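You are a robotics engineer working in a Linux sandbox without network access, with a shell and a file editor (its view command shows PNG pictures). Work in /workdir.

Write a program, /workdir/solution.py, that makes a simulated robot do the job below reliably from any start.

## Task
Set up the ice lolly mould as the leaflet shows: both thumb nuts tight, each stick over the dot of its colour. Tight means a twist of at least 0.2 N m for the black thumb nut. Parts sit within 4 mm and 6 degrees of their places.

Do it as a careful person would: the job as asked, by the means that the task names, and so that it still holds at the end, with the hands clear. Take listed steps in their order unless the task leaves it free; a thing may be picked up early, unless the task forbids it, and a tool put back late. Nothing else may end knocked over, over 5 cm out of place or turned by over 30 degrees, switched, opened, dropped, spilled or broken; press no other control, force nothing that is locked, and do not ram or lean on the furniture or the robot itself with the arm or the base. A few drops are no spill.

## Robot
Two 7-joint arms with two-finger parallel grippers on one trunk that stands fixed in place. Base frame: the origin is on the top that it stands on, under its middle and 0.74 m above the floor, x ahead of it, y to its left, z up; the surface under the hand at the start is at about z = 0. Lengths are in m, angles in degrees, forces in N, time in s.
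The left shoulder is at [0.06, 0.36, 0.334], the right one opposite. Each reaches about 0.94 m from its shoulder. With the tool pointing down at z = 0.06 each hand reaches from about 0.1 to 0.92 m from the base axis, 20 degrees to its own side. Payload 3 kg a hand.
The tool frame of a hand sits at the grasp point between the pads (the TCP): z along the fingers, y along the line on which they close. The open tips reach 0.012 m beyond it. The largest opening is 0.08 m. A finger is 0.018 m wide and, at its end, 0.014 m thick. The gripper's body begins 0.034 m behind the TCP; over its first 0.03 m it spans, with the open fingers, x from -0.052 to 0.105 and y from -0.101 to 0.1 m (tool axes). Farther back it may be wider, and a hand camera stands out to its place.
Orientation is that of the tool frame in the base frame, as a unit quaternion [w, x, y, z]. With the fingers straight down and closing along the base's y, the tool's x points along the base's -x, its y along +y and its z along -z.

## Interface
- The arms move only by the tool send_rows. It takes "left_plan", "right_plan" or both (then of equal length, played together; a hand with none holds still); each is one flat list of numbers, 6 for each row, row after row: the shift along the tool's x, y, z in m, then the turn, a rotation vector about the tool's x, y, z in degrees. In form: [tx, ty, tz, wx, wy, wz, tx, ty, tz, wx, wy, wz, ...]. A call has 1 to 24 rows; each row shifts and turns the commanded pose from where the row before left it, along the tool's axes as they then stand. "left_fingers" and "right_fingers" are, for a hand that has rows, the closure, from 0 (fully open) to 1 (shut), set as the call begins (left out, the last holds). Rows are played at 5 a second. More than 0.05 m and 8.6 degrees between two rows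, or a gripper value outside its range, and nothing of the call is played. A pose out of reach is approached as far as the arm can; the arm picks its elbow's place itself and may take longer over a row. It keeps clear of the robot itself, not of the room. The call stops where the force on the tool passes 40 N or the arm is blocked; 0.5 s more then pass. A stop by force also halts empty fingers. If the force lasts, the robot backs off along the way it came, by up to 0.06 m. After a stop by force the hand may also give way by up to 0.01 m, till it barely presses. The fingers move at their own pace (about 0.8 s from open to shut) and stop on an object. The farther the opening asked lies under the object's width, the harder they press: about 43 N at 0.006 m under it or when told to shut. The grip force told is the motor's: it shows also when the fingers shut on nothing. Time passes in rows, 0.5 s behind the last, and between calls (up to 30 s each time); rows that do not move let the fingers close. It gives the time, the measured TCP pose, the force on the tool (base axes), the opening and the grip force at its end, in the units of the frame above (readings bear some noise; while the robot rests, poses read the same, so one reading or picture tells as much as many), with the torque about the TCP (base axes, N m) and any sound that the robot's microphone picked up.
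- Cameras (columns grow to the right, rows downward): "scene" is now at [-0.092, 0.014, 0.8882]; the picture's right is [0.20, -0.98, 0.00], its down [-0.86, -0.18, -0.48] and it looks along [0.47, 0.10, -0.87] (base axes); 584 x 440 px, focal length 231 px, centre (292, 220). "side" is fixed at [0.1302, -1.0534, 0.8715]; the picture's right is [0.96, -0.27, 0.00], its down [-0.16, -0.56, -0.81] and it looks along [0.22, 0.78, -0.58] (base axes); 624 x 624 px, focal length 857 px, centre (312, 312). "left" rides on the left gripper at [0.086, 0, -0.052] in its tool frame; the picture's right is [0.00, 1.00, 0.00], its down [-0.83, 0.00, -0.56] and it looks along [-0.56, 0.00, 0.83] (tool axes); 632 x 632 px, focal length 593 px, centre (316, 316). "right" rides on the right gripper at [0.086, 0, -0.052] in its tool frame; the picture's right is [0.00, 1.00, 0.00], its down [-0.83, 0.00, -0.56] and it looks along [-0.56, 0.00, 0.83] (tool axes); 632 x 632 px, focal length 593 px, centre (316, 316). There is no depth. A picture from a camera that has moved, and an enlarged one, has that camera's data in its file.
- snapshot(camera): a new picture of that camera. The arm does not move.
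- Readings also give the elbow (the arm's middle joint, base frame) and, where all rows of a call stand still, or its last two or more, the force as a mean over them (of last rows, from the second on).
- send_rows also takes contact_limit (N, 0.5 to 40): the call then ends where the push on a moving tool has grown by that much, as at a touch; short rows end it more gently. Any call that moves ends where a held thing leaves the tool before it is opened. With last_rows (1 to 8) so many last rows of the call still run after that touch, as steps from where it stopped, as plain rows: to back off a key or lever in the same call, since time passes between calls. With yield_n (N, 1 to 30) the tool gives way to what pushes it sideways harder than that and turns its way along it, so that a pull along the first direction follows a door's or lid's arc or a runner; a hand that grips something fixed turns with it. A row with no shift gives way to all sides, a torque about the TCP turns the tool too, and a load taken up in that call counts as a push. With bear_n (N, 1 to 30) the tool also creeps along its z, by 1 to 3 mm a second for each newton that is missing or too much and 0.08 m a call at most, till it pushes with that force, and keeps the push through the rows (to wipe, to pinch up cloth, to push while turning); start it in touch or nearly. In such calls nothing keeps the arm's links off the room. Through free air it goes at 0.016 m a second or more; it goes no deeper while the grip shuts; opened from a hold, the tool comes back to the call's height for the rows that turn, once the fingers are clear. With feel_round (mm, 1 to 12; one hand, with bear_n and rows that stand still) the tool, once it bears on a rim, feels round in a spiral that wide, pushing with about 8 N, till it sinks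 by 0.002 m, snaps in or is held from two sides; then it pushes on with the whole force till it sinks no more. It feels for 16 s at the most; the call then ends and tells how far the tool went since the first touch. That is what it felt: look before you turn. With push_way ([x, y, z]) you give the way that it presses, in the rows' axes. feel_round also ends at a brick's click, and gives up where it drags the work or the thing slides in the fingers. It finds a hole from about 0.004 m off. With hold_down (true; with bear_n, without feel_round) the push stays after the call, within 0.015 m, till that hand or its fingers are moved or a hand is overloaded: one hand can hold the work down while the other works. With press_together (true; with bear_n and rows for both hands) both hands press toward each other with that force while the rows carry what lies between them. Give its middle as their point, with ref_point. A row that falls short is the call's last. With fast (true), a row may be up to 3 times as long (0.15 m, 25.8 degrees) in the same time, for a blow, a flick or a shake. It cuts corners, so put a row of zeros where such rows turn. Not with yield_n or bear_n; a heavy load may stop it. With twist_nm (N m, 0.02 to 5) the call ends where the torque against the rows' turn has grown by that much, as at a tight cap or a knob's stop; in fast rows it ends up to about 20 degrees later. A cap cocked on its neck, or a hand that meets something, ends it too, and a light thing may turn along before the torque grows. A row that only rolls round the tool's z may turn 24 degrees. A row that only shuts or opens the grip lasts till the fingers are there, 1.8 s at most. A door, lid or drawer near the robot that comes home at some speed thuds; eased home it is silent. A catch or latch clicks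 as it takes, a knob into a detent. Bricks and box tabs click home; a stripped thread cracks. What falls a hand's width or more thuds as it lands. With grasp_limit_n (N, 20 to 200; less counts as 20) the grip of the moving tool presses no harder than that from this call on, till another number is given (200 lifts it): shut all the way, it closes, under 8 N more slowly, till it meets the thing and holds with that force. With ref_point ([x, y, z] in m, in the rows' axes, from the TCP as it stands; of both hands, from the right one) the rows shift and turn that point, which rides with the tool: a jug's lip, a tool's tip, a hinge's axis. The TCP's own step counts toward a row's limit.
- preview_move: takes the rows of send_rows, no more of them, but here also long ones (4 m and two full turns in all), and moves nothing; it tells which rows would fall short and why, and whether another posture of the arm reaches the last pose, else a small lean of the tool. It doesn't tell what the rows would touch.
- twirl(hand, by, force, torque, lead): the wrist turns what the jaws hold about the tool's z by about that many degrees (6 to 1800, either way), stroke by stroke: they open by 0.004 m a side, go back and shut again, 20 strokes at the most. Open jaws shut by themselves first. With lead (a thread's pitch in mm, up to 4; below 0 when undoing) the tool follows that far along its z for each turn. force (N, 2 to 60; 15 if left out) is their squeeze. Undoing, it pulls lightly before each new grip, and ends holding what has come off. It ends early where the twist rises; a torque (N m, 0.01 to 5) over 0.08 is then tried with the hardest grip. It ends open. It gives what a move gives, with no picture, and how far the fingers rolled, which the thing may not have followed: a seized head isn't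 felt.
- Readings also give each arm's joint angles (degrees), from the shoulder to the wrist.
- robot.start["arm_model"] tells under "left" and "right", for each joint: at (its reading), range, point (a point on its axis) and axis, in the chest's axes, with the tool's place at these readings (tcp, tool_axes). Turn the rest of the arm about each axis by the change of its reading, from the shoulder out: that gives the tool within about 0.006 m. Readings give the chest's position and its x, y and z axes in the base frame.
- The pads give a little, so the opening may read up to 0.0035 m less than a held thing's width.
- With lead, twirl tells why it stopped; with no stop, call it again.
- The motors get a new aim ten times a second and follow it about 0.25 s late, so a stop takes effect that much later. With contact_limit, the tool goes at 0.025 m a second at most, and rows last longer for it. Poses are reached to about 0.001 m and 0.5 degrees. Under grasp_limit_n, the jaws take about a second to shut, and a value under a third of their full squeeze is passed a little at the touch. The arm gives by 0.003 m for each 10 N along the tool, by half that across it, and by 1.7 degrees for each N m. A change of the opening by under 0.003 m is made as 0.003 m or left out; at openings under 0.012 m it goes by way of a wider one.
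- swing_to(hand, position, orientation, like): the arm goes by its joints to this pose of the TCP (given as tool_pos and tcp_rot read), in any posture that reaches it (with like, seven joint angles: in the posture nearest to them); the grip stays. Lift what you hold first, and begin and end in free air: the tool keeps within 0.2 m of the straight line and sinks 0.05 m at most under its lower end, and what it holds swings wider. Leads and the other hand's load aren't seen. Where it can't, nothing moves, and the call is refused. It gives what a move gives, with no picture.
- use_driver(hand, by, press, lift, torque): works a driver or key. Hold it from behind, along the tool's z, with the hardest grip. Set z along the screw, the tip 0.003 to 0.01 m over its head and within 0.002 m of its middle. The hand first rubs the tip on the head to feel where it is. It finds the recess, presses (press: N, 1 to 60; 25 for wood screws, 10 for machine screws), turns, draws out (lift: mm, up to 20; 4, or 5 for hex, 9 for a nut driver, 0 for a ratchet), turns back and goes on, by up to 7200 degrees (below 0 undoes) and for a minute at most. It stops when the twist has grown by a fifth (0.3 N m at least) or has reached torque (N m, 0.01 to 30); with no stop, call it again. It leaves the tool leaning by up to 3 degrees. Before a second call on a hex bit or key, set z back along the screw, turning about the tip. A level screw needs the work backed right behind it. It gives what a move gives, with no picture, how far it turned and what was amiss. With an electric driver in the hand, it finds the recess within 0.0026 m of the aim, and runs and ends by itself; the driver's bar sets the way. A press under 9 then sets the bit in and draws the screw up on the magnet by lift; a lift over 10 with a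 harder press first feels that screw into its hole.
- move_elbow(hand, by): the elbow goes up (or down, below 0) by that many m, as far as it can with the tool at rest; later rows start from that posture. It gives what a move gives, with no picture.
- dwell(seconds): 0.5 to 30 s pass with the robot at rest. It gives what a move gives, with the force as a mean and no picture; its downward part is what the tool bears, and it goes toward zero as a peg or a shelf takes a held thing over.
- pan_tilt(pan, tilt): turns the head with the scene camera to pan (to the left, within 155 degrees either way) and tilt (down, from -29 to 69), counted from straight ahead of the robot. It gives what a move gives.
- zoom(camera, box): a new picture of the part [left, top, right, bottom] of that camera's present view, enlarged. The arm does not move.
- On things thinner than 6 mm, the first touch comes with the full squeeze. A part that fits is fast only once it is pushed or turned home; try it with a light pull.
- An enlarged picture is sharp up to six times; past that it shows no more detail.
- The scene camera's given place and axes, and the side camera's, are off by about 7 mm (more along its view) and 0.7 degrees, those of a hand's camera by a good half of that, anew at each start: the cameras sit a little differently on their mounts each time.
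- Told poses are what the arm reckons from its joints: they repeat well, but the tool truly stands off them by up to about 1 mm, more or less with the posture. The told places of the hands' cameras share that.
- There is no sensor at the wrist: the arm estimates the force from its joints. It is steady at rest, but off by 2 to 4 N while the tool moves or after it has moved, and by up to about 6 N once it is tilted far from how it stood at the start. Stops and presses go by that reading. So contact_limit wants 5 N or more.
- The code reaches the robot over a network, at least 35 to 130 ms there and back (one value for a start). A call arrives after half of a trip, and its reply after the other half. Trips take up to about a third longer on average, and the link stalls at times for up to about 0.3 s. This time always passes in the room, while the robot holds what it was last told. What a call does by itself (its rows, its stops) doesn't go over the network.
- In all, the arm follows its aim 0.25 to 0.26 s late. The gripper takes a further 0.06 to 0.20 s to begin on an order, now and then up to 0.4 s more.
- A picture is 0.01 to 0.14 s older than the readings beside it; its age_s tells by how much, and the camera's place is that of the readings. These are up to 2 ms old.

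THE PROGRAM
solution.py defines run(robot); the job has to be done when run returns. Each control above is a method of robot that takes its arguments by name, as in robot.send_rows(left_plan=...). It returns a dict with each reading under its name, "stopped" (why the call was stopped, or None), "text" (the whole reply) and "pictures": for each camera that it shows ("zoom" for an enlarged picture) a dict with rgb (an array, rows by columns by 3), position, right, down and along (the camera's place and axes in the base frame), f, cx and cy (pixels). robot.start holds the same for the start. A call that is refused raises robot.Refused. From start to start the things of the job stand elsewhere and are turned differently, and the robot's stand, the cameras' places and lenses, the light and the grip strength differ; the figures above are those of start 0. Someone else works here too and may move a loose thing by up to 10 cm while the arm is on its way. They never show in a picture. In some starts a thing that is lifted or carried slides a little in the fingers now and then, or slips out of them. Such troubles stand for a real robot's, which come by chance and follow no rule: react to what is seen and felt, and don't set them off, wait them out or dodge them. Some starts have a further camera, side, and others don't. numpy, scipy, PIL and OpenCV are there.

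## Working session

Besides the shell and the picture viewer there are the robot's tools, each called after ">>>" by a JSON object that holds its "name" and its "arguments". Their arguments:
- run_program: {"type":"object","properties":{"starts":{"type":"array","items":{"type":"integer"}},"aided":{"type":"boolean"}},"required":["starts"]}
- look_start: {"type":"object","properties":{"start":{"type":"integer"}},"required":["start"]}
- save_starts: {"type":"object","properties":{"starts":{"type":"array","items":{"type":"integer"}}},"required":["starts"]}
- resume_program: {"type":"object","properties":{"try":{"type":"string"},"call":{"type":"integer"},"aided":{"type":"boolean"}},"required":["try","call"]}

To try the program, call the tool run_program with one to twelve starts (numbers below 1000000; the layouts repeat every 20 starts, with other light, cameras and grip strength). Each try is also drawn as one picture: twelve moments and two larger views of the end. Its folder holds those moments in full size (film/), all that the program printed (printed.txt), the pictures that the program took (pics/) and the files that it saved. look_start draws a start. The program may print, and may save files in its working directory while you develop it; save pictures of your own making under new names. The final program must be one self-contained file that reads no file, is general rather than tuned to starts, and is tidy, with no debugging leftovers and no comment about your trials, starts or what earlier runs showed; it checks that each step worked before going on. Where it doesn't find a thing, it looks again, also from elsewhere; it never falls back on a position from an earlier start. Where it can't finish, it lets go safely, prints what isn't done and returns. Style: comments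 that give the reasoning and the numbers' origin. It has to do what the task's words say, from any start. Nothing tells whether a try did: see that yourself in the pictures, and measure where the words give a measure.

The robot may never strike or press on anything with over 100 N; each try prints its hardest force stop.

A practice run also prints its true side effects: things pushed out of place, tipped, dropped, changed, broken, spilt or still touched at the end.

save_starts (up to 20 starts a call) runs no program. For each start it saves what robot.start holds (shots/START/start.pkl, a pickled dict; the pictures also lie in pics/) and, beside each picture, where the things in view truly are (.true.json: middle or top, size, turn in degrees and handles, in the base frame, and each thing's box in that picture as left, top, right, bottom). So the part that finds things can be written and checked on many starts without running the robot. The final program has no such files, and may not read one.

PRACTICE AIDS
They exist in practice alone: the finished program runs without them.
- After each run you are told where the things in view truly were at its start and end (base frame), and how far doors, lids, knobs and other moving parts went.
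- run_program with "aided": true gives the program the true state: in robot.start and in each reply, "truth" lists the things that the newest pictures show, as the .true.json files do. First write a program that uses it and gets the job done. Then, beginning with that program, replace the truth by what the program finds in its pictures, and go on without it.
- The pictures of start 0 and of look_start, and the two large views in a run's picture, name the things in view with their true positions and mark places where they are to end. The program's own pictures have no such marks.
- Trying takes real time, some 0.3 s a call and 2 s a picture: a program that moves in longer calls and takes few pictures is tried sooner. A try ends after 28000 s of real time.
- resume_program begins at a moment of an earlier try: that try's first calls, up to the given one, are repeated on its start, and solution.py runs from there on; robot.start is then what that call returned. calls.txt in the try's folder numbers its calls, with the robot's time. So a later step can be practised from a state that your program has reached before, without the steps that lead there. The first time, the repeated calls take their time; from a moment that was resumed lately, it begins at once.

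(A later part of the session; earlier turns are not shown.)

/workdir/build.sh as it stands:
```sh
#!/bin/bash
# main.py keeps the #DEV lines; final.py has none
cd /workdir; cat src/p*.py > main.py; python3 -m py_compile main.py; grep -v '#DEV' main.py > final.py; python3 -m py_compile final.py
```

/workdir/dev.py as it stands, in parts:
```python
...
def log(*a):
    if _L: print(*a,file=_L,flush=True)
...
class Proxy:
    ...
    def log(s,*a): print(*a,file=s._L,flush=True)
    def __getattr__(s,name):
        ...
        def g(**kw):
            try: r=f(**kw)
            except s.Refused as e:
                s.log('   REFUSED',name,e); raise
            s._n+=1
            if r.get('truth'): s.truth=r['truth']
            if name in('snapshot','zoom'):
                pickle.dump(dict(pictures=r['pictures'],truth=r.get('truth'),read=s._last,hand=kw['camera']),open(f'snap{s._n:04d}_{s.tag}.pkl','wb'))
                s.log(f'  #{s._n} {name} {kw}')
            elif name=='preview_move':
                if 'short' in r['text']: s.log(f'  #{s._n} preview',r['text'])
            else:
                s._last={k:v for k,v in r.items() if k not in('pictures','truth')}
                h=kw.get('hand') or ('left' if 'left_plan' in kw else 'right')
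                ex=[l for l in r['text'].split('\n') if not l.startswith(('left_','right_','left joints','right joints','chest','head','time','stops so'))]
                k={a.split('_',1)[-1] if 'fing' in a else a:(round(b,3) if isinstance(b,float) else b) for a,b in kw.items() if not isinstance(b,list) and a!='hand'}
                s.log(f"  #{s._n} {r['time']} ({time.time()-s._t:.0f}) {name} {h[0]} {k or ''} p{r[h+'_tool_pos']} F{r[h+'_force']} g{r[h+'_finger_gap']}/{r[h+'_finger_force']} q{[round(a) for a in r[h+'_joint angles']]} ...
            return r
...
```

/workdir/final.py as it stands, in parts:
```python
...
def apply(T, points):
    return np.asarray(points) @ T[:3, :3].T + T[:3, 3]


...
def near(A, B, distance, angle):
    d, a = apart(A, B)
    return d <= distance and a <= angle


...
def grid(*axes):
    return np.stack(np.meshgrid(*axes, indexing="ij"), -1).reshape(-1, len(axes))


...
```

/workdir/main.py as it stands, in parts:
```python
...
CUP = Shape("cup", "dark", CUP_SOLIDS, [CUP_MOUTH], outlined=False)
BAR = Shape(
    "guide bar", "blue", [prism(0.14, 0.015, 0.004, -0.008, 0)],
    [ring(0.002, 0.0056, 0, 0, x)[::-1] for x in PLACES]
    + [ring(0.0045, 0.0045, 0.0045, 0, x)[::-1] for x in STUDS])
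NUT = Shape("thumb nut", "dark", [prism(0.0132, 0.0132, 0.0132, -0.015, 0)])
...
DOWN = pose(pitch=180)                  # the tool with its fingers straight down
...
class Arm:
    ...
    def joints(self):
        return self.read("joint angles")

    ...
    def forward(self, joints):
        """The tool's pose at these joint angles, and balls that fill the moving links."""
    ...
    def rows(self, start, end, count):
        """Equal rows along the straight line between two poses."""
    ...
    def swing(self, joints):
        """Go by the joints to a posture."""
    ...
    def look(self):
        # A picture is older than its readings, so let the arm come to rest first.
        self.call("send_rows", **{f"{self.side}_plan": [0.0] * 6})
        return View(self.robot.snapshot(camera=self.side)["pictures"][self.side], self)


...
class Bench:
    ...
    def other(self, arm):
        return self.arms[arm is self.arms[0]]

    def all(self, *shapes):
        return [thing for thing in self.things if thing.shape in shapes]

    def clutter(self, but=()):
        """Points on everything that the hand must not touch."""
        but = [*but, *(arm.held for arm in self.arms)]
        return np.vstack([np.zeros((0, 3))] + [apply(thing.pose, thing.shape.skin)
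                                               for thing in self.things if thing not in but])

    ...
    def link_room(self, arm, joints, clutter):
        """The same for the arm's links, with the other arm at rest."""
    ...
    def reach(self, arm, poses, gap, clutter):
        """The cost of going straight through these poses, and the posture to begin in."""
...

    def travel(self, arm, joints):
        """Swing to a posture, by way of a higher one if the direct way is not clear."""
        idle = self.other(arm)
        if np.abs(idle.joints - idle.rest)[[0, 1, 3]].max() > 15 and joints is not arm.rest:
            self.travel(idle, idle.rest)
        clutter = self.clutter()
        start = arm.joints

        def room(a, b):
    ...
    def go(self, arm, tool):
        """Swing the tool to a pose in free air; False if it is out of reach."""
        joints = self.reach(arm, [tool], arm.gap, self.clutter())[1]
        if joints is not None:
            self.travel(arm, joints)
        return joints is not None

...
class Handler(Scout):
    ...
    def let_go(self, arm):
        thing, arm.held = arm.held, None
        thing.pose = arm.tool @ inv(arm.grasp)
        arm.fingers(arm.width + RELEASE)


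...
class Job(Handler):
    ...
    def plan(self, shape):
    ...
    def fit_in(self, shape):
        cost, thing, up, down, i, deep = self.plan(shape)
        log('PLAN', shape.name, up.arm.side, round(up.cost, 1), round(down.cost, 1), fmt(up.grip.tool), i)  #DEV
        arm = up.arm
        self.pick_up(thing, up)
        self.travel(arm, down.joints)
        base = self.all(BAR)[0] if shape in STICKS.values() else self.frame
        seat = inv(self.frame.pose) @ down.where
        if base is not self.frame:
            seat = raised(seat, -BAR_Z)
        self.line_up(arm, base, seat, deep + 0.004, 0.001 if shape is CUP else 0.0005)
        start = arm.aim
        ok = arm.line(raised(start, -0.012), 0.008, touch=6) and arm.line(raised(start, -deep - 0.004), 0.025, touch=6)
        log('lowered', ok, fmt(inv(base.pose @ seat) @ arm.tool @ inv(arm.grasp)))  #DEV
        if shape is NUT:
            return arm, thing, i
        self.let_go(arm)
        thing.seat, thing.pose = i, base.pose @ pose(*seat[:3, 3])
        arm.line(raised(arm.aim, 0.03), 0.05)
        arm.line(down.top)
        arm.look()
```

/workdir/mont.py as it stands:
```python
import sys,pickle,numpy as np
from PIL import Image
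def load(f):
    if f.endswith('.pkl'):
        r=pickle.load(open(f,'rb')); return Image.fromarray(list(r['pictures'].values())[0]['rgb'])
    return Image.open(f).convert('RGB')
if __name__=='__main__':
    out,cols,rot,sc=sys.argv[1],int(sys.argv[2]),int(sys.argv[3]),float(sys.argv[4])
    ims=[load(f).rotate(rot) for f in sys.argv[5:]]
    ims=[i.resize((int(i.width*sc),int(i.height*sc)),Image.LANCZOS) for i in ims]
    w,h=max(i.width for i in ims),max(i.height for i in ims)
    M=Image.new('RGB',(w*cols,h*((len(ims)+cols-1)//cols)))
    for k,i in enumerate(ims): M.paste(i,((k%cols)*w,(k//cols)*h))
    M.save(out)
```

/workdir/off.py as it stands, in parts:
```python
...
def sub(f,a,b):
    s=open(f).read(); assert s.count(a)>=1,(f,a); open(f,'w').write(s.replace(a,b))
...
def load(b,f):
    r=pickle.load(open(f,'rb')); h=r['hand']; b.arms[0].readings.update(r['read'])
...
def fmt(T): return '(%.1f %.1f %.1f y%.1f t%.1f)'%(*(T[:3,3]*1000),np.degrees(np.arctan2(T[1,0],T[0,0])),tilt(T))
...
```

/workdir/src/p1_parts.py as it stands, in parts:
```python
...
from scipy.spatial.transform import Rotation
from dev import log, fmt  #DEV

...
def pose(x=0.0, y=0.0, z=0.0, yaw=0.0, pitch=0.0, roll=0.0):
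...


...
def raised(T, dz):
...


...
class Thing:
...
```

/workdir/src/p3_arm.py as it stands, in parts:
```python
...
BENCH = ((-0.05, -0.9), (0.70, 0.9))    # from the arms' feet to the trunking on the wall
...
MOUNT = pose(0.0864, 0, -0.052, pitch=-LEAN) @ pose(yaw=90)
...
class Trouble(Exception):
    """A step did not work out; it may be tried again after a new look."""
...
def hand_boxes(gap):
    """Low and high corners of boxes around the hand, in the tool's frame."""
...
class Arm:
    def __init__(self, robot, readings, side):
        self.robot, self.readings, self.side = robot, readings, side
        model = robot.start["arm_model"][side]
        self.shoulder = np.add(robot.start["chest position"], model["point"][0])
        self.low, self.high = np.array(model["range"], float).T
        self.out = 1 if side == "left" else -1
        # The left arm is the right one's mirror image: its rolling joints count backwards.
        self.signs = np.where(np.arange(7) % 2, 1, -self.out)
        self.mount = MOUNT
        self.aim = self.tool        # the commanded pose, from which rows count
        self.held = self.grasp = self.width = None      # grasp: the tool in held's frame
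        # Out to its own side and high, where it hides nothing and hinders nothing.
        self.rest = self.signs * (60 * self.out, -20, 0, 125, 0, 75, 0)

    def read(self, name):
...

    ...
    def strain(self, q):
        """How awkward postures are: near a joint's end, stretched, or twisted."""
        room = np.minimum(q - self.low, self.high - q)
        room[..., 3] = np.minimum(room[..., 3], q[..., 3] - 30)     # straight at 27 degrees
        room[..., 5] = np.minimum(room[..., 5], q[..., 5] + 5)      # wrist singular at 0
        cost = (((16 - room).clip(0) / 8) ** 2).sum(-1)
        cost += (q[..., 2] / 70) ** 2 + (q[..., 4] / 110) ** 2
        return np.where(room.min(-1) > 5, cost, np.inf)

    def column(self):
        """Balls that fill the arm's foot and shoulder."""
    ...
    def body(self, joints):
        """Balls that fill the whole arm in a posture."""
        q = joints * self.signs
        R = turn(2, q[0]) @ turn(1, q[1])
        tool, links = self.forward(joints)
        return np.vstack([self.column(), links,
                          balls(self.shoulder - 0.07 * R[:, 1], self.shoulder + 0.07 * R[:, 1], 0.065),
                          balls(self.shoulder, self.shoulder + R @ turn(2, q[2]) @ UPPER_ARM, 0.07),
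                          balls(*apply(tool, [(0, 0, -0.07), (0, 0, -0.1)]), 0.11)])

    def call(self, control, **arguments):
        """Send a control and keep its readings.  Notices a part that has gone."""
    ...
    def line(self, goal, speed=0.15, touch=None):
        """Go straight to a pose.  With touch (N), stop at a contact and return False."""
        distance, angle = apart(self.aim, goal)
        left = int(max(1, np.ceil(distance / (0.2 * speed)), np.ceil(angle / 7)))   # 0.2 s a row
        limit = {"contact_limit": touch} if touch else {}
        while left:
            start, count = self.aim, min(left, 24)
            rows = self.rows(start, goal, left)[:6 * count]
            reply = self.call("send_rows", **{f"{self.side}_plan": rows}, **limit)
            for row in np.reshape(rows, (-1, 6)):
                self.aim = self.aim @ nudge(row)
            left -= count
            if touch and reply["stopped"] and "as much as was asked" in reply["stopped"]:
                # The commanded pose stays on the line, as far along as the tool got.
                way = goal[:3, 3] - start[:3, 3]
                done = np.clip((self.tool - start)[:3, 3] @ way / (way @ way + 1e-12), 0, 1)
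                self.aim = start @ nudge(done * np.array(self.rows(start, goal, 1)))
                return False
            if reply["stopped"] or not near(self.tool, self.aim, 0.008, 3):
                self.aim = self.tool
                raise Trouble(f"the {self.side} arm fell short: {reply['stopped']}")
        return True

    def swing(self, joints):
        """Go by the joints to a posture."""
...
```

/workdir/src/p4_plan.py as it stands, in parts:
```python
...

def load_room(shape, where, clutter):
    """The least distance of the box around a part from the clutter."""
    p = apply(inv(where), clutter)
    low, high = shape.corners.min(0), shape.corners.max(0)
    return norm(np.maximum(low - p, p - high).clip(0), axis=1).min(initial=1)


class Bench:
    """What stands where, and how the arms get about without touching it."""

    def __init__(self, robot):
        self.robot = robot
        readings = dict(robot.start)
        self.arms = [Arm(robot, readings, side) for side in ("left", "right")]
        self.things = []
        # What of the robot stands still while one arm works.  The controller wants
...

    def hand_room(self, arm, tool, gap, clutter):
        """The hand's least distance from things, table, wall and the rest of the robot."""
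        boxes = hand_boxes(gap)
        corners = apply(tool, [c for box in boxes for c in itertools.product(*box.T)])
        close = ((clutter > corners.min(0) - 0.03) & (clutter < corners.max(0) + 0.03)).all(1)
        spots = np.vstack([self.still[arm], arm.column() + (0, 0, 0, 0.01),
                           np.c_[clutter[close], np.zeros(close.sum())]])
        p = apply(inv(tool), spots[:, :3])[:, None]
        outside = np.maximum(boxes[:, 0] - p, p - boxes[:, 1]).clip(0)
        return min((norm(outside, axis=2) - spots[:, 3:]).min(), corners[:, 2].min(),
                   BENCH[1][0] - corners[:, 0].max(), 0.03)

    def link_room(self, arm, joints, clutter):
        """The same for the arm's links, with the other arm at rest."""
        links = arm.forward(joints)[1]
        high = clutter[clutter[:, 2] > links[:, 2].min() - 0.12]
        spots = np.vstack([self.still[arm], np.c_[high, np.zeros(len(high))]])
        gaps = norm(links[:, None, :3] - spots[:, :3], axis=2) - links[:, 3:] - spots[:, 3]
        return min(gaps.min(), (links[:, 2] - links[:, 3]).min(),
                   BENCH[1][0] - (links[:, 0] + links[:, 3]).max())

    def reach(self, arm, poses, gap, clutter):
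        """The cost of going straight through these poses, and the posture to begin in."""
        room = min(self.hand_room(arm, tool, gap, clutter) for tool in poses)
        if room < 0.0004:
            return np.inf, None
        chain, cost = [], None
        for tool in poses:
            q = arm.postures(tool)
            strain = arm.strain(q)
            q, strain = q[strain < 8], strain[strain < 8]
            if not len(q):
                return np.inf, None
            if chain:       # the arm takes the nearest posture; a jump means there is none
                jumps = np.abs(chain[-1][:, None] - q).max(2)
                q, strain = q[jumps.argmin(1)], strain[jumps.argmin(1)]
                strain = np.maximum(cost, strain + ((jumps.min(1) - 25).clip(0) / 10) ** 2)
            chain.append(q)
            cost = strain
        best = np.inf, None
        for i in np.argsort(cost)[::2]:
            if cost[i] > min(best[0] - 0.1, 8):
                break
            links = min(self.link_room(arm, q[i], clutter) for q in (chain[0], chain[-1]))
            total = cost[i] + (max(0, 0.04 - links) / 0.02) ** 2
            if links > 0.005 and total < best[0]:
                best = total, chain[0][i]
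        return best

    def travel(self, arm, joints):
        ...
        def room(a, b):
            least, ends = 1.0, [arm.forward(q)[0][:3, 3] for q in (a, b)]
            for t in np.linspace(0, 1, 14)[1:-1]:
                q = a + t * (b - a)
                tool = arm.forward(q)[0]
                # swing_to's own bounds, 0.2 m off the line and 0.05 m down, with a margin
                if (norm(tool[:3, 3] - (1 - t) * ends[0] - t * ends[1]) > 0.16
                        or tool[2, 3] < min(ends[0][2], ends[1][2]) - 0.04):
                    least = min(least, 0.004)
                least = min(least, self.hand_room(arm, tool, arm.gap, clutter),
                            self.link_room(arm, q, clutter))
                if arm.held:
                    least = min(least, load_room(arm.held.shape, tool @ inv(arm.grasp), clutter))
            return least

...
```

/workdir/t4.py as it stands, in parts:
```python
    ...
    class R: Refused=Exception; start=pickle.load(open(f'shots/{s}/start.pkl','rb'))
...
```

>>> {"name": "run_program", "arguments": {"starts": [7], "aided": true}}

```text
start 7: the program crashed; ended at 139 s after 80 calls; force stops 0; side effects: none; picture: runs/009_start7/film.png
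truly, at the start (base frame, m): lolly mould frame middle [0.297, 0.0, 0.056], turned -93.0 degrees; lolly mould cup middle [0.15, 0.147, 0.041], turned -176.0 degrees; lolly stick middle [0.37, -0.268, 0.055], turned -89.0 degrees; lolly mould cup middle [0.16, 0.046, 0.041], turned -25.0 degrees; lolly stick middle [0.449, -0.207, 0.055], turned -89.0 degrees; lolly mould cup middle [0.472, 0.004, 0.041], turned -3.0 degrees; lolly stick middle [0.371, -0.328, 0.055], turned -89.0 degrees; lolly mould cup middle [0.468, 0.522, 0.041], turned 36.0 degrees; lolly stick middle [0.45, -0.267, 0.055], turned -89.0 degrees; lolly mould cup middle [0.509, 0.289, 0.041], turned -169.0 degrees; lolly stick middle [0.451, -0.327, 0.055], turned -89.0 degrees; lolly mould cup middle [0.441, -0.072, 0.041], turned 7.0 degrees; lolly stick middle [0.369, -0.208, 0.055], turned -89.0 degrees; stick guide bar middle [0.352, -0.391, 0.034], turned 1.0 degrees; black thumb nut middle [0.265, -0.222, 0.028], turned -89.0 degrees; black thumb nut middle [0.266, -0.302, 0.028], turned -89.0 degrees
truly, at the end (base frame, m): lolly mould frame middle [0.297, 0.0, 0.056], turned -93.0 degrees; lolly mould cup middle [0.15, 0.147, 0.041], turned -176.0 degrees; lolly stick middle [0.37, -0.268, 0.055], turned -89.0 degrees; lolly mould cup middle [0.16, 0.046, 0.041], turned -25.0 degrees; lolly stick middle [0.449, -0.207, 0.055], turned -89.0 degrees; lolly mould cup middle [0.472, 0.004, 0.041], turned -3.0 degrees; lolly stick middle [0.371, -0.328, 0.055], turned -89.0 degrees; lolly mould cup middle [0.292, -0.09, 0.05], turned 87.0 degrees; lolly stick middle [0.45, -0.267, 0.055], turned -89.0 degrees; lolly mould cup middle [0.509, 0.289, 0.041], turned -169.0 degrees; lolly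 stick middle [0.451, -0.327, 0.055], turned -89.0 degrees; lolly mould cup middle [0.441, -0.072, 0.041], turned 7.0 degrees; lolly stick middle [0.369, -0.208, 0.055], turned -89.0 degrees; stick guide bar middle [0.352, -0.391, 0.034], turned 1.0 degrees; black thumb nut middle [0.265, -0.222, 0.028], turned -89.0 degrees; black thumb nut middle [0.266, -0.302, 0.028], turned -89.0 degrees
Traceback (most recent call last):
  File "solution.py", line 11, in run
    for _ in range(2): b.fit_in(CUP); tr('cup')
                       ~~~~~~~~^^^^^
  File "/workdir/main.py", line 1264, in fit_in
    self.pick_up(thing, up)
    ~~~~~~~~~~~~^^^^^^^^^^^
  File "/workdir/main.py", line 1165, in pick_up
    self.travel(arm, way.joints)
    ~~~~~~~~~~~^^^^^^^^^^^^^^^^^
  File "/workdir/main.py", line 811, in travel
    arm.swing(q)
    ~~~~~~~~~^^^
  File "/workdir/main.py", line 672, in swing
    reply = self.call("swing_to", hand=self.side, position=goal[:3, 3].tolist(),
  File "/workdir/main.py", line 621, in call
    raise Trouble(f"{control} was refused: {refusal}") from None
main.Trouble: swing_to was refused: it found no way there; nothing moved
```

```bash
cd /workdir && tail -38 runs/009_start7/log.txt | grep -v snapshot| cut -c1-200
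```

```text
  #52 97.5 (99) send_rows l {'grasp_limit_n': 200, 'fingers': 0.238} p[0.3247, -0.0708, 0.2629] F[0.2, 0.1, 1.7] g0.0609/0.0 q[69, -2, -11, 132, -1, 50, -189]
  #53 100.6 (101) swing_to l  p[0.4683, 0.5228, 0.2333] F[-0.8, -0.2, 0.5] g0.0609/0.1 q[-14, -10, -8, 146, -2, 44, -164]
  #54 101.5 (102) send_rows l  p[0.4686, 0.5223, 0.2333] F[-0.8, -0.2, 0.4] g0.0609/0.0 q[-14, -10, -8, 146, -2, 44, -164]
see cup (468.8 522.1 81.9 y36.6 t0.0) (468.2 521.6 82.3 y36.3 t0.0) 1.0 True
  #56 103.2 (104) send_rows l  p[0.4677, 0.5219, 0.1179] F[-0.4, 0.9, 0.1] g0.0609/0.0 q[-13, 6, -8, 149, 2, 25, -167]
  #57 103.9 (105) send_rows l  p[0.4676, 0.5219, 0.1182] F[-0.4, 1.0, 0.0] g0.0609/0.0 q[-13, 6, -8, 149, 2, 25, -167]
see cup (468.2 521.6 82.3 y36.3 t0.0) (468.2 521.8 82.4 y36.0 t0.0) 0.96 True
  #59 106.0 (107) send_rows l {'contact_limit': 8} p[0.4679, 0.5214, 0.0835] F[0.2, 1.1, 0.4] g0.0609/0.0 q[-14, 12, -7, 149, 5, 19, -169]
  #60 107.6 (108) send_rows l {'grasp_limit_n': 200, 'fingers': 1.0} p[0.4679, 0.5214, 0.0835] F[0.2, 1.1, 0.5] g0.0449/39.4 q[-14, 12, -7, 149, 5, 19, -169]
  #61 108.8 (109) send_rows l  p[0.4676, 0.5211, 0.1137] F[-0.1, 1.4, -1.9] g0.0449/39.9 q[-14, 7, -8, 149, 3, 24, -167]
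  #62 110.2 (111) send_rows l  p[0.4679, 0.5219, 0.2337] F[1.6, 0.1, -0.8] g0.0449/40.0 q[-14, -10, -8, 146, -2, 44, -164]
  #63 114.0 (115) swing_to l  p[0.2912, -0.0904, 0.2329] F[2.0, -0.6, -1.4] g0.0449/40.0 q[31, 1, 32, 134, 0, 45, -30]
  #64 114.8 (116) send_rows l  p[0.2914, -0.0901, 0.2328] F[1.9, -0.7, -1.4] g0.0449/40.2 q[31, 1, 32, 134, 0, 45, -30]
base frame (296.8 -0.0 0.0 y86.6 t0.0) (296.9 0.0 -0.3 y86.5 t0.0) 0.88
miss [3.000e-02 6.000e-02 7.109e+01]
  #66 116.5 (119) send_rows l  p[0.2912, -0.0903, 0.1612] F[0.7, -0.7, -0.4] g0.0449/39.7 q[32, 10, 30, 136, -9, 35, -24]
  #67 117.2 (119) send_rows l  p[0.2913, -0.0903, 0.1615] F[0.8, -0.7, -0.4] g0.0449/39.6 q[32, 10, 30, 136, -8, 35, -25]
base frame (296.9 0.0 -0.3 y86.5 t0.0) (297.0 -0.0 -0.2 y86.5 t0.0) 0.78
miss [0.33 0.22 0.4 ]
  #69 119.5 (122) send_rows l {'contact_limit': 6} p[0.2914, -0.0904, 0.1495] F[-0.3, -1.2, -0.5] g0.0449/39.6 q[33, 12, 30, 136, -10, 34, -23]
  #70 122.8 (126) send_rows l {'contact_limit': 6} p[0.2916, -0.0906, 0.0924] F[0.0, 1.2, 0.5] g0.0449/39.8 q[36, 20, 25, 136, -19, 27, -18] !! stopped in row 12 (left hand): the force on the tool cha
lowered False (-0.3 0.0 0.5 y-0.1 t0.1)
  #71 123.7 (127) send_rows l {'grasp_limit_n': 200, 'fingers': 0.325} p[0.2916, -0.0906, 0.0923] F[0.0, 1.0, 0.5] g0.0539/0.0 q[36, 20, 25, 136, -19, 27, -18]
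  #72 124.9 (128) send_rows l  p[0.2916, -0.0898, 0.1223] F[1.8, 0.8, -0.6] g0.0539/0.1 q[34, 16, 28, 136, -14, 30, -20]
  #73 126.2 (129) send_rows l  p[0.2912, -0.0895, 0.2336] F[-0.7, 0.2, -0.8] g0.0539/0.0 q[30, 0, 32, 134, 0, 46, -30]
  #74 127.0 (129) send_rows l  p[0.2911, -0.0896, 0.2333] F[-0.9, -0.3, -0.3] g0.0539/0.0 q[30, 0, 32, 134, -1, 46, -30]
TRUTH [([0.15, 0.147, 0.041], -176.0, 0, [0.0, 0.082]), ([0.16, 0.046, 0.041], -25.0, 0, [0.0, 0.082]), ([0.472, 0.004, 0.041], -3.0, 0, [0.0, 0.082]), ([0.292, -0.09, 0.05], 87.0, 0, [0.009, 0.091]),
PLAN cup right 0.1 0.0 (0.0 0.0 1.0 y180.0 t180.0) 1
  #76 132.5 (137) send_rows r {'grasp_limit_n': 200, 'fingers': 0.238} p[0.2846, -0.7496, 0.4324] F[0.0, -0.2, -1.4] g0.0609/0.1 q[-59, -20, -1, 125, 0, 75, 0]
  #77 134.6 (139) swing_to l  p[0.5504, 0.3518, 0.3306] F[0.8, 0.7, -0.1] g0.0539/0.0 q[-14, -10, 16, 129, 0, 60, -15]
  #78 136.7 (141) swing_to l  p[0.2846, 0.7497, 0.4321] F[-0.6, 0.9, 1.0] g0.0539/0.0 q[-59, -20, -1, 125, 0, 75, 0]
  #79 139.3 (142) swing_to r  p[0.4372, -0.2989, 0.3255] F[-0.7, -0.2, 0.5] g0.0609/0.0 q[4, -29, 6, 148, 0, 61, 38]
   REFUSED swing_to it found no way there; nothing moved
```

```bash
cd /workdir && export OMP_NUM_THREADS=1 && cat >> dev.py <<'E'
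def save(b):
    r=b.robot
    if not hasattr(r,'_n'): return
    pickle.dump(dict(things=[(t.shape.name,t.pose,t.seat) for t in b.things],mounts=[a.mount for a in b.arms],aims=[a.aim for a in b.arms],dots=b.dots,ends=b.ends),open(f'state{r._n:04d}.pkl','wb'))
def restore(b,f):
    import main as m
    s=pickle.load(open(f,'rb')); S={x.name:x for x in [m.FRAME,m.TRAY,m.HOLDER,m.LEAFLET,*m.COUNTS]}; b.things=[]
    for n,p,seat in s['things']:
        t=m.Thing(S[n],p); t.seat=seat; b.things.append(t)
    b.frame=b.all(m.FRAME)[0]; b.dots,b.ends=s['dots'],s['ends']
    for a,x,y in zip(b.arms,s['mounts'],s['aims']): a.mount,a.aim=x,y
E
sed -i 's/^from dev import log, fmt  #DEV/from dev import log, fmt, save  #DEV/' src/p1_parts.py
python3 - <<'E'
from off import sub
sub('src/p7_job.py','''        cost, thing, up, down, i, deep = self.plan(shape)
''','''        save(self)  #DEV
        cost, thing, up, down, i, deep = self.plan(shape)
''')
sub('src/p7_job.py',"fmt(up.grip.tool), i)","fmt(up.grip.tool), i, fmt(thing.pose), up.joints.round(), down.joints.round())")
sub('dev.py',"s.log('   REFUSED',name,e)","s.log('   REFUSED',name,e,{k:np.round(v,3).tolist() for k,v in kw.items() if k in('position','like')})")
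E
./build.sh; tail -3 runs/009_start7/calls.txt | cut -c1-300; cp solution.py sol_nut.py; cat > solution.py <<'E'
import sys,pickle,traceback
sys.path.insert(0,'/workdir')
from main import *
import dev
def run(robot):
    print('arm_model' in robot.start)
    robot.start.setdefault('arm_model',pickle.load(open('/workdir/runs/009_start7/start.pkl','rb'))['arm_model'])
    robot=dev.Proxy(robot); b=Job(robot); a=b.arms[1]; q0=a.joints
    for c in (pose(.15,.147,.232,3.6),pose(.16,.046,.232,156)):
      for yaw in (0,180):
        t=c@pose(yaw=yaw)@DOWN; cost,q=b.reach(a,[t,raised(t,-.15)],.06,b.clutter())
        print(fmt(t),cost,None if q is None else (q.round(),b.link_room(a,q,b.clutter())))
        print('  ',robot.preview_move(right_plan=a.rows(a.aim,t,6)+a.rows(t,raised(t,-.15),2))['text'][:400])
        if q is None: continue
        for f in (1,.5):
          try:
            a.swing(q0+(q-q0)*f); print('  ok',f)
            if f<1: a.swing(q); print('  ok rest')
            break
          except Trouble as e: print('  ',f,e)
        a.swing(q0)
E
```

```text
77 134.6 s swing_to
78 136.7 s swing_to
79 139.3 s swing_to
```

>>> {"name": "resume_program", "arguments": {"try": "009_start7", "call": 79}}

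```text
start 7: the program ran to its end; ended at 163 s after 14 calls; force stops 0; side effects: none; picture: runs/010_start7/film.png
truly, at the start (base frame, m): lolly mould frame middle [0.297, 0.0, 0.056], turned -93.0 degrees; lolly mould cup middle [0.15, 0.147, 0.041], turned -176.0 degrees; lolly stick middle [0.37, -0.268, 0.055], turned -89.0 degrees; lolly mould cup middle [0.16, 0.046, 0.041], turned -25.0 degrees; lolly stick middle [0.449, -0.207, 0.055], turned -89.0 degrees; lolly mould cup middle [0.472, 0.004, 0.041], turned -3.0 degrees; lolly stick middle [0.371, -0.328, 0.055], turned -89.0 degrees; lolly mould cup middle [0.468, 0.522, 0.041], turned 36.0 degrees; lolly stick middle [0.45, -0.267, 0.055], turned -89.0 degrees; lolly mould cup middle [0.509, 0.289, 0.041], turned -169.0 degrees; lolly stick middle [0.451, -0.327, 0.055], turned -89.0 degrees; lolly mould cup middle [0.441, -0.072, 0.041], turned 7.0 degrees; lolly stick middle [0.369, -0.208, 0.055], turned -89.0 degrees; stick guide bar middle [0.352, -0.391, 0.034], turned 1.0 degrees; black thumb nut middle [0.265, -0.222, 0.028], turned -89.0 degrees; black thumb nut middle [0.266, -0.302, 0.028], turned -89.0 degrees
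truly, at the end (base frame, m): lolly mould frame middle [0.297, 0.0, 0.056], turned -93.0 degrees; lolly mould cup middle [0.15, 0.147, 0.041], turned -176.0 degrees; lolly stick middle [0.37, -0.268, 0.055], turned -89.0 degrees; lolly mould cup middle [0.16, 0.046, 0.041], turned -25.0 degrees; lolly stick middle [0.449, -0.207, 0.055], turned -89.0 degrees; lolly mould cup middle [0.472, 0.004, 0.041], turned -3.0 degrees; lolly stick middle [0.371, -0.328, 0.055], turned -89.0 degrees; lolly mould cup middle [0.292, -0.09, 0.05], turned 87.0 degrees; lolly stick middle [0.45, -0.267, 0.055], turned -89.0 degrees; lolly mould cup middle [0.509, 0.289, 0.041], turned -169.0 degrees; lolly stick middle [0.451, -0.327, 0.055], turned -89.0 degrees; lolly mould cup middle [0.441, -0.072, 0.041], turned 7.0 degrees; lolly stick middle [0.369, -0.208, 0.055], turned -89.0 degrees; stick guide bar middle [0.352, -0.391, 0.034], turned 1.0 degrees; black thumb nut middle [0.265, -0.222, 0.028], turned -89.0 degrees; black thumb nut middle [0.266, -0.302, 0.028], turned -89.0 degrees
True
(150.0 147.0 232.0 y-176.4 t180.0) 0.08752217910408056 (array([ 90.,   2., -10., 132.,   0.,  46.,  76.]), np.float64(0.0677676545056828))
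   right hand would fall short: row 6 (row 6: the arm would meet the other arm; short by 0.008 m and 1.0 degrees; another posture of the arm reaches the last pose)
   1 swing_to was refused: it found no way there; nothing moved
  ok 0.5
   0.5 swing_to was refused: it found no way there; nothing moved
(150.0 147.0 232.0 y3.6 t180.0) 0.08752217910408056 (array([  90.,    2.,  -10.,  132.,    0.,   46., -104.]), np.float64(0.06776765450568296))
   right hand would fall short: row 4, 5, 6, 7, 8 (row 4: the arm would meet the robot's body; short by 0.052 m and 14.0 degrees; another posture of the arm reaches the last pose)
  ok 1
(160.0 46.0 232.0 y-24.0 t180.0) 0.12988400285313237 (array([ 75., -14.,   1., 150.,   0.,  44., -80.]), np.float64(0.06564322453694368))
   right hand would fall short: row 4, 5, 6, 7, 8 (row 4: the arm would meet the robot's body; short by 0.056 m and 22.0 degrees; another posture of the arm reaches the last pose)
  ok 1
(160.0 46.0 232.0 y156.0 t180.0) 0.2971328055753039 (array([ 40., -17.,  37., 150.,  14.,  45.,  90.]), np.float64(0.05249298062750138))
   every row is in reach
  ok 1
```

```bash
cd /workdir && export OMP_NUM_THREADS=1 && python3 - <<'E'
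from off import sub
s=open('src/p4_plan.py').read()
a=s.index('    def hand_room'); b=s.index('    def link_room')
s=s[:a]+'''    def hand_room(self, tool, gap, clutter):
        """The hand's least distance from things, table and wall, counted up to 0.03 m."""
        boxes = hand_boxes(gap)
        corners = apply(tool, np.where(CORNERS[:, None], boxes[:, 0], boxes[:, 1]).reshape(-1, 3))
        close = ((clutter > corners.min(0) - 0.03) & (clutter < corners.max(0) + 0.03)).all(1)
        return min(outside(boxes, apply(inv(tool), clutter[close])).min(initial=0.03),
                   corners[:, 2].min(), BENCH[1][0] - corners[:, 0].max())

    def own_room(self, arm, tool, gap):
        """The hand's least distance from the rest of the robot."""
        spots = np.vstack([self.still[arm], arm.column() + (0, 0, 0, 0.01)])
        return (outside(hand_boxes(gap), apply(inv(tool), spots[:, :3])) - spots[:, 3]).min()

'''+s[b:]
a=s.index('def load_room'); b=s.index('class Bench')
s=s[:a]+'''CORNERS = grid((0, 1), (0, 1), (0, 1))


def outside(boxes, points):
    """Each point's distance from the nearest of the boxes."""
    p = points[:, None]
    return norm(np.maximum(boxes[:, 0] - p, p - boxes[:, 1]).clip(0), axis=2).min(1)


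def load_room(shape, where, clutter):
    """The least distance of the box around a part from the clutter."""
    box = np.array([[shape.corners.min(0), shape.corners.max(0)]])
    return outside(box, apply(inv(where), clutter)).min(initial=1)


'''+s[b:]
open('src/p4_plan.py','w').write(s)
sub('src/p4_plan.py','"""The same for the arm\'s links, with the other arm at rest."""','"""The least distance of the arm\'s links from all of these."""')
sub('src/p4_plan.py','''        room = min(self.hand_room(arm, tool, gap, clutter) for tool in poses)
        if room < 0.0004:
            return np.inf, None
        chain''','''        if any(near(tool, barred, 0.01, 5) for barred in arm.barred for tool in poses):
            return np.inf, None
        chain''')
sub('src/p4_plan.py','''        best = np.inf, None
''','''        best = np.inf, None
        own = min(self.own_room(arm, tool, gap) for tool in poses)
        if own < 0 or any(self.hand_room(tool, gap, clutter) < 0.0004 for tool in poses[::-1]):
            return best
        cost = cost + (max(0, 0.04 - own) / 0.02) ** 2
''')
sub('src/p4_plan.py','''self.hand_room(arm, tool, arm.gap, clutter),
                            self.link_room(arm, q, clutter))''','''self.hand_room(tool, arm.gap, clutter),
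                            self.own_room(arm, tool, arm.gap), self.link_room(arm, q, clutter))''')
sub('src/p3_arm.py','self.shoulder - 0.07 * R[:, 1], self.shoulder + 0.07 * R[:, 1], 0.065','self.shoulder - 0.08 * R[:, 1], self.shoulder + 0.08 * R[:, 1], 0.07')
sub('src/p3_arm.py','''        self.mount = MOUNT
''','''        self.mount = MOUNT
        self.barred = []            # poses that the robot would not or could not reach
''')
sub('src/p3_arm.py','''                self.aim = self.tool
                raise Trouble(f"the {self.side} arm fell short''','''                self.aim = self.tool
                self.barred.append(goal)
                raise Trouble(f"the {self.side} arm fell short''')
sub('src/p3_arm.py','''        reply = self.call("swing_to"''','''        self.barred.append(goal)
        reply = self.call("swing_to"''')
sub('src/p3_arm.py','''            raise Trouble(f"the {self.side} arm fell short: {reply['stopped']}")

    def fingers''','''            raise Trouble(f"the {self.side} arm fell short: {reply['stopped']}")
        self.barred.pop()

    def fingers''')
E
./build.sh; cp sol_nut.py solution.py; python3 t4.py 7
```

```text
7 r0/0.2 l0/0.0 r0/0.4 r0/0.0 l0/0.2 r30/4.7 | r0/2.8 | l0/1.4 l15/5.7 | l0/0.5 l0/0.0 | l0/0.1 r0/0.6 | l0/0.1 r0/0.0 | 33s
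```

>>> {"name": "run_program", "arguments": {"starts": [7], "aided": true}}

```text
start 7: the program crashed; ended at 137 s after 78 calls; force stops 0; side effects: none; picture: runs/011_start7/film.png
truly, at the start (base frame, m): lolly mould frame middle [0.297, 0.0, 0.056], turned -93.0 degrees; lolly mould cup middle [0.15, 0.147, 0.041], turned -176.0 degrees; lolly stick middle [0.37, -0.268, 0.055], turned -89.0 degrees; lolly mould cup middle [0.16, 0.046, 0.041], turned -25.0 degrees; lolly stick middle [0.449, -0.207, 0.055], turned -89.0 degrees; lolly mould cup middle [0.472, 0.004, 0.041], turned -3.0 degrees; lolly stick middle [0.371, -0.328, 0.055], turned -89.0 degrees; lolly mould cup middle [0.468, 0.522, 0.041], turned 36.0 degrees; lolly stick middle [0.45, -0.267, 0.055], turned -89.0 degrees; lolly mould cup middle [0.509, 0.289, 0.041], turned -169.0 degrees; lolly stick middle [0.451, -0.327, 0.055], turned -89.0 degrees; lolly mould cup middle [0.441, -0.072, 0.041], turned 7.0 degrees; lolly stick middle [0.369, -0.208, 0.055], turned -89.0 degrees; stick guide bar middle [0.352, -0.391, 0.034], turned 1.0 degrees; black thumb nut middle [0.265, -0.222, 0.028], turned -89.0 degrees; black thumb nut middle [0.266, -0.302, 0.028], turned -89.0 degrees
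truly, at the end (base frame, m): lolly mould frame middle [0.297, 0.0, 0.056], turned -93.0 degrees; lolly mould cup middle [0.15, 0.147, 0.041], turned -176.0 degrees; lolly stick middle [0.37, -0.268, 0.055], turned -89.0 degrees; lolly mould cup middle [0.16, 0.046, 0.041], turned -25.0 degrees; lolly stick middle [0.449, -0.207, 0.055], turned -89.0 degrees; lolly mould cup middle [0.472, 0.004, 0.041], turned -3.0 degrees; lolly stick middle [0.371, -0.328, 0.055], turned -89.0 degrees; lolly mould cup middle [0.291, -0.09, 0.05], turned 87.0 degrees; lolly stick middle [0.45, -0.267, 0.055], turned -89.0 degrees; lolly mould cup middle [0.509, 0.289, 0.041], turned -169.0 degrees; lolly stick middle [0.451, -0.327, 0.055], turned -89.0 degrees; lolly mould cup middle [0.441, -0.072, 0.041], turned 7.0 degrees; lolly stick middle [0.369, -0.208, 0.055], turned -89.0 degrees; stick guide bar middle [0.352, -0.391, 0.034], turned 1.0 degrees; black thumb nut middle [0.265, -0.222, 0.028], turned -89.0 degrees; black thumb nut middle [0.266, -0.302, 0.028], turned -89.0 degrees
Traceback (most recent call last):
  File "solution.py", line 11, in run
    for _ in range(2): b.fit_in(CUP); tr('cup')
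                       ~~~~~~~~^^^^^
  File "/workdir/main.py", line 1281, in fit_in
    self.pick_up(thing, up)
    ~~~~~~~~~~~~^^^^^^^^^^^
  File "/workdir/main.py", line 1181, in pick_up
    self.travel(arm, way.joints)
    ~~~~~~~~~~~^^^^^^^^^^^^^^^^^
  File "/workdir/main.py", line 825, in travel
    raise Trouble(f"the {arm.side} arm has no clear way")
main.Trouble: the right arm has no clear way
```

```bash
cd /workdir && export OMP_NUM_THREADS=1 && python3 - <<'E'
from off import sub
s=open('src/p4_plan.py').read()
a=s.index('    def travel'); b=s.index('    def go(')
s=s[:a]+'''    def room_at(self, arm, joints, clutter):
        """The least distance of arm, hand and load from anything, in one posture."""
        tool = arm.forward(joints)[0]
        return min(self.hand_room(tool, arm.gap, clutter), self.own_room(arm, tool, arm.gap),
                   self.link_room(arm, joints, clutter),
                   load_room(arm.held.shape, tool @ inv(arm.grasp), clutter) if arm.held else 1)

    def route(self, arm, goal):
        """Postures to swing through, so that the way to the goal is clear."""
        clutter, start = self.clutter(), arm.joints

        def clear(a, b, margin):
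            ends = [arm.forward(q)[0][:3, 3] for q in (a, b)]
            for t in np.array([8, 4, 12, 2, 14, 6, 10, 1, 15, 3, 13, 5, 11, 7, 9]) / 16:
                q = a + t * (b - a)
                tcp = arm.forward(q)[0][:3, 3]
                # swing_to's own bounds are 0.2 m off the line and 0.05 m down.
                if (norm(tcp - (1 - t) * ends[0] - t * ends[1]) > 0.16
                        or tcp[2] < min(ends[0][2], ends[1][2]) - 0.04
                        or self.room_at(arm, q, clutter) < margin):
                    return False
            return True

        # Leaning the shoulder back lifts the hand and bending the elbow draws it in.
        # The hand's roll, which sweeps the camera round, may be done early or late.
        vias = []
        for (lift, bend), t, roll, twist in itertools.product(
                ((0, 0), (15, 0), (20, 20), (15, -15), (30, 0), (0, -25), (40, 25), (30, -20)),
                (0.5, 0.25, 0.75, 0, 1), (0.5, 1, 0), (1, 0)):
            via = start + np.array([t] * 6 + [roll]) * (goal - start)
            via = via * (1, 1, twist, 1, twist, 1, 1) + (0, -lift, 0, bend, 0, lift - bend, 0)
            vias.append(via.clip(arm.low + 8, arm.high - 8))
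        most = min(0.028, *(self.room_at(arm, q, clutter) for q in (start, goal)))
        for margin in (most - 0.003, min(most - 0.003, 0.008)):
            if clear(start, goal, margin):
                return [goal]
            firsts, lasts = [], []
            for via in vias:
                first, last = clear(start, via, margin), clear(via, goal, margin)
                if first and last:
                    return [via, goal]
                firsts, lasts = firsts + [via] * first, lasts + [via] * last
            for first, last in itertools.product(firsts[::4], lasts[::4]):
                if clear(first, last, margin):
                    return [first, last, goal]
        arm.barred.append(arm.forward(goal)[0])
        raise Trouble(f"the {arm.side} arm has no clear way")

    def travel(self, arm, joints):
        """Swing to a posture, after the other arm has made room."""
        idle = self.other(arm)
        if np.abs(idle.joints - idle.rest)[[0, 1, 3]].max() > 15 and joints is not arm.rest:
            self.travel(idle, idle.rest)
        for posture in self.route(arm, joints):
            arm.swing(posture)

'''+s[b:]
open('src/p4_plan.py','w').write(s)
E
./build.sh; cat > solution.py <<'E'
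import sys,pickle,traceback,glob
sys.path.insert(0,'/workdir')
from main import *
import dev
def run(robot):
    robot=dev.Proxy(robot); b=Job(robot)
    dev.restore(b,sorted(glob.glob('/workdir/runs/011_start7/state*'))[-1])
    def tr(n): log('TRUTH',[(t['centre'],t['yaw'],t['tilt'],t['foot_top_z']) for t in robot.truth if t['name'].endswith(n)])
    robot.tag='cup'
    for _ in range(1): b.fit_in(CUP); tr('cup')
    robot.tag='bar'; b.fit_in(BAR); tr('bar')
    robot.tag='nut'; arm,th,i=b.fit_in(NUT); arm.look(); tr('nut')
    b.let_go(arm); arm.look(); tr('nut')
    for k in range(3):
        r=arm.call('twirl',hand=arm.side,by=360,force=15,torque=0.3,lead=1.25); arm.look(); tr('nut'); tr('frame')
E
ls runs/011_start7/state*
```

```text
runs/011_start7/state0051.pkl
runs/011_start7/state0075.pkl
```

>>> {"name": "resume_program", "arguments": {"try": "011_start7", "call": 75, "aided": true}}

```text
start 7: the program crashed; ended at 143 s after 5 calls; force stops 0; side effects: none; picture: runs/012_start7/film.png
truly, at the start (base frame, m): lolly mould frame middle [0.297, 0.0, 0.056], turned -93.0 degrees; lolly mould cup middle [0.15, 0.147, 0.041], turned -176.0 degrees; lolly stick middle [0.37, -0.268, 0.055], turned -89.0 degrees; lolly mould cup middle [0.16, 0.046, 0.041], turned -25.0 degrees; lolly stick middle [0.449, -0.207, 0.055], turned -89.0 degrees; lolly mould cup middle [0.472, 0.004, 0.041], turned -3.0 degrees; lolly stick middle [0.371, -0.328, 0.055], turned -89.0 degrees; lolly mould cup middle [0.468, 0.522, 0.041], turned 36.0 degrees; lolly stick middle [0.45, -0.267, 0.055], turned -89.0 degrees; lolly mould cup middle [0.509, 0.289, 0.041], turned -169.0 degrees; lolly stick middle [0.451, -0.327, 0.055], turned -89.0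 degrees; lolly mould cup middle [0.441, -0.072, 0.041], turned 7.0 degrees; lolly stick middle [0.369, -0.208, 0.055], turned -89.0 degrees; stick guide bar middle [0.352, -0.391, 0.034], turned 1.0 degrees; black thumb nut middle [0.265, -0.222, 0.028], turned -89.0 degrees; black thumb nut middle [0.266, -0.302, 0.028], turned -89.0 degrees
truly, at the end (base frame, m): lolly mould frame middle [0.297, 0.0, 0.056], turned -93.0 degrees; lolly mould cup middle [0.15, 0.147, 0.041], turned -176.0 degrees; lolly stick middle [0.37, -0.268, 0.055], turned -89.0 degrees; lolly mould cup middle [0.16, 0.046, 0.041], turned -25.0 degrees; lolly stick middle [0.449, -0.207, 0.055], turned -89.0 degrees; lolly mould cup middle [0.472, 0.004, 0.041], turned -3.0 degrees; lolly stick middle [0.371, -0.328, 0.055], turned -89.0 degrees; lolly mould cup middle [0.291, -0.09, 0.05], turned 87.0 degrees; lolly stick middle [0.45, -0.267, 0.055], turned -89.0 degrees; lolly mould cup middle [0.509, 0.289, 0.041], turned -169.0 degrees; lolly stick middle [0.451, -0.327, 0.055], turned -89.0 degrees; lolly mould cup middle [0.441, -0.072, 0.041], turned 7.0 degrees; lolly stick middle [0.369, -0.208, 0.055], turned -89.0 degrees; stick guide bar middle [0.352, -0.391, 0.034], turned 1.0 degrees; black thumb nut middle [0.265, -0.222, 0.028], turned -89.0 degrees; black thumb nut middle [0.266, -0.302, 0.028], turned -89.0 degrees
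Traceback (most recent call last):
  File "solution.py", line 10, in run
    for _ in range(1): b.fit_in(CUP); tr('cup')
                       ~~~~~~~~^^^^^
  File "/workdir/main.py", line 1298, in fit_in
    self.pick_up(thing, up)
    ~~~~~~~~~~~~^^^^^^^^^^^
  File "/workdir/main.py", line 1198, in pick_up
    self.travel(arm, way.joints)
    ~~~~~~~~~~~^^^^^^^^^^^^^^^^^
  File "/workdir/main.py", line 844, in travel
    arm.swing(posture)
    ~~~~~~~~~^^^^^^^^^
  File "/workdir/main.py", line 675, in swing
    reply = self.call("swing_to", hand=self.side, position=goal[:3, 3].tolist(),
  File "/workdir/main.py", line 622, in call
    raise Trouble(f"{control} was refused: {refusal}") from None
main.Trouble: swing_to was refused: it found no way there; nothing moved
```

```bash
cd /workdir && cat runs/012_start7/log.txt | cut -c1-220; grep -h "meet\|REFUSED" runs/00*/log.txt | head; python3 mont.py v/a.png 2 0 1 $(ls runs/012_start7/film/* | tail -2)
```

```text
PLAN cup right 0.0 0.0 (0.0 0.0 1.0 y-0.0 t180.0) 1 (509.7 288.5 81.8 y10.9 t0.0) [  55.   56.    1.   46.   -0.   78. -136.] [ 54. -20.  -1. 156.  -1.  44. -34.]
  #1 132.0 (8) send_rows r {'grasp_limit_n': 200, 'fingers': 0.238} p[0.2851, -0.7497, 0.4322] F[0.6, -0.7, -0.5] g0.0609/0.1 q[-59, -20, -1, 125, 0, 75, 0]
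  #2 135.1 (10) swing_to l  p[0.5507, 0.3482, 0.3319] F[0.1, 0.1, -0.4] g0.0539/0.1 q[-7, -10, 9, 130, 0, 60, -15]
  #3 138.0 (12) swing_to l  p[0.2861, 0.7491, 0.4327] F[-0.6, 0.2, 0.4] g0.0539/0.1 q[-58, -20, -1, 125, -1, 75, 1]
  #4 143.0 (18) swing_to r  p[0.426, -0.5827, 0.6369] F[-0.6, 0.2, -1.0] g0.0609/0.0 q[-32, -16, 0, 90, 0, 106, -68]
   REFUSED swing_to it found no way there; nothing moved {'position': [0.377, 0.096, 0.674], 'like': [55.016, 26.099, 0.552, 26.287, -0.466, 127.616, -135.5]}
   REFUSED swing_to it found no way there; nothing moved
   REFUSED swing_to it found no way there; nothing moved
```

View /workdir/v/a.png

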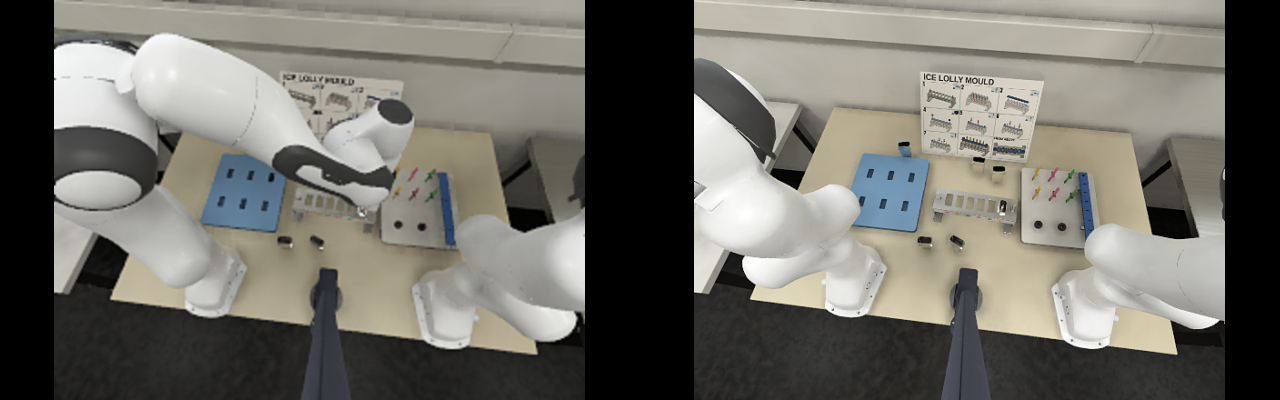

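```bash
cd /workdir && export OMP_NUM_THREADS=1 && python3 - <<'E'
from off import sub
sub('src/p3_arm.py','cost += (q[..., 2] / 70) ** 2 + (q[..., 4] / 110) ** 2','cost += (q[..., 2] / 70) ** 2 + (q[..., 4] / 110) ** 2 + ((100 - q[..., 3]).clip(0) / 40) ** 2')
sub('src/p4_plan.py','''        # The hand's roll, which sweeps the camera round, may be done early or late.
        vias = []
        for (lift, bend), t, roll, twist in itertools.product(
                ((0, 0), (15, 0), (20, 20), (15, -15), (30, 0), (0, -25), (40, 25), (30, -20)),
                (0.5, 0.25, 0.75, 0, 1), (0.5, 1, 0), (1, 0)):
            via = start + np.array([t] * 6 + [roll]) * (goal - start)
            via = via * (1, 1, twist, 1, twist, 1, 1) + (0, -lift, 0, bend, 0, lift - bend, 0)
            vias.append(via.clip(arm.low + 8, arm.high - 8))
''','''        # The arm's turn, its stretch and the hand's roll may each be done early or late.
        vias = []
        for (lift, bend), (turned, stretched), rolled, twist in itertools.product(
                ((0, 0), (15, 0), (20, 20), (15, -15), (30, 0), (0, -25), (40, 25), (30, -20)),
                ((0.5, 0.5), (0.5, 0.2), (0.5, 0.8), (0.25, 0.25), (0.75, 0.75), (0, 0), (1, 1)),
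                (0.5, 1, 0), (1, 0)):
            via = start + np.array([turned, stretched] * 3 + [rolled]) * (goal - start)
            via = via * (1, 1, twist, 1, twist, 1, 1) + (0, -lift, 0, bend, 0, lift - bend, 0)
            if np.isfinite(arm.strain(via)):
                vias.append(via)
''')
E
./build.sh
```

```text
(no output)
```

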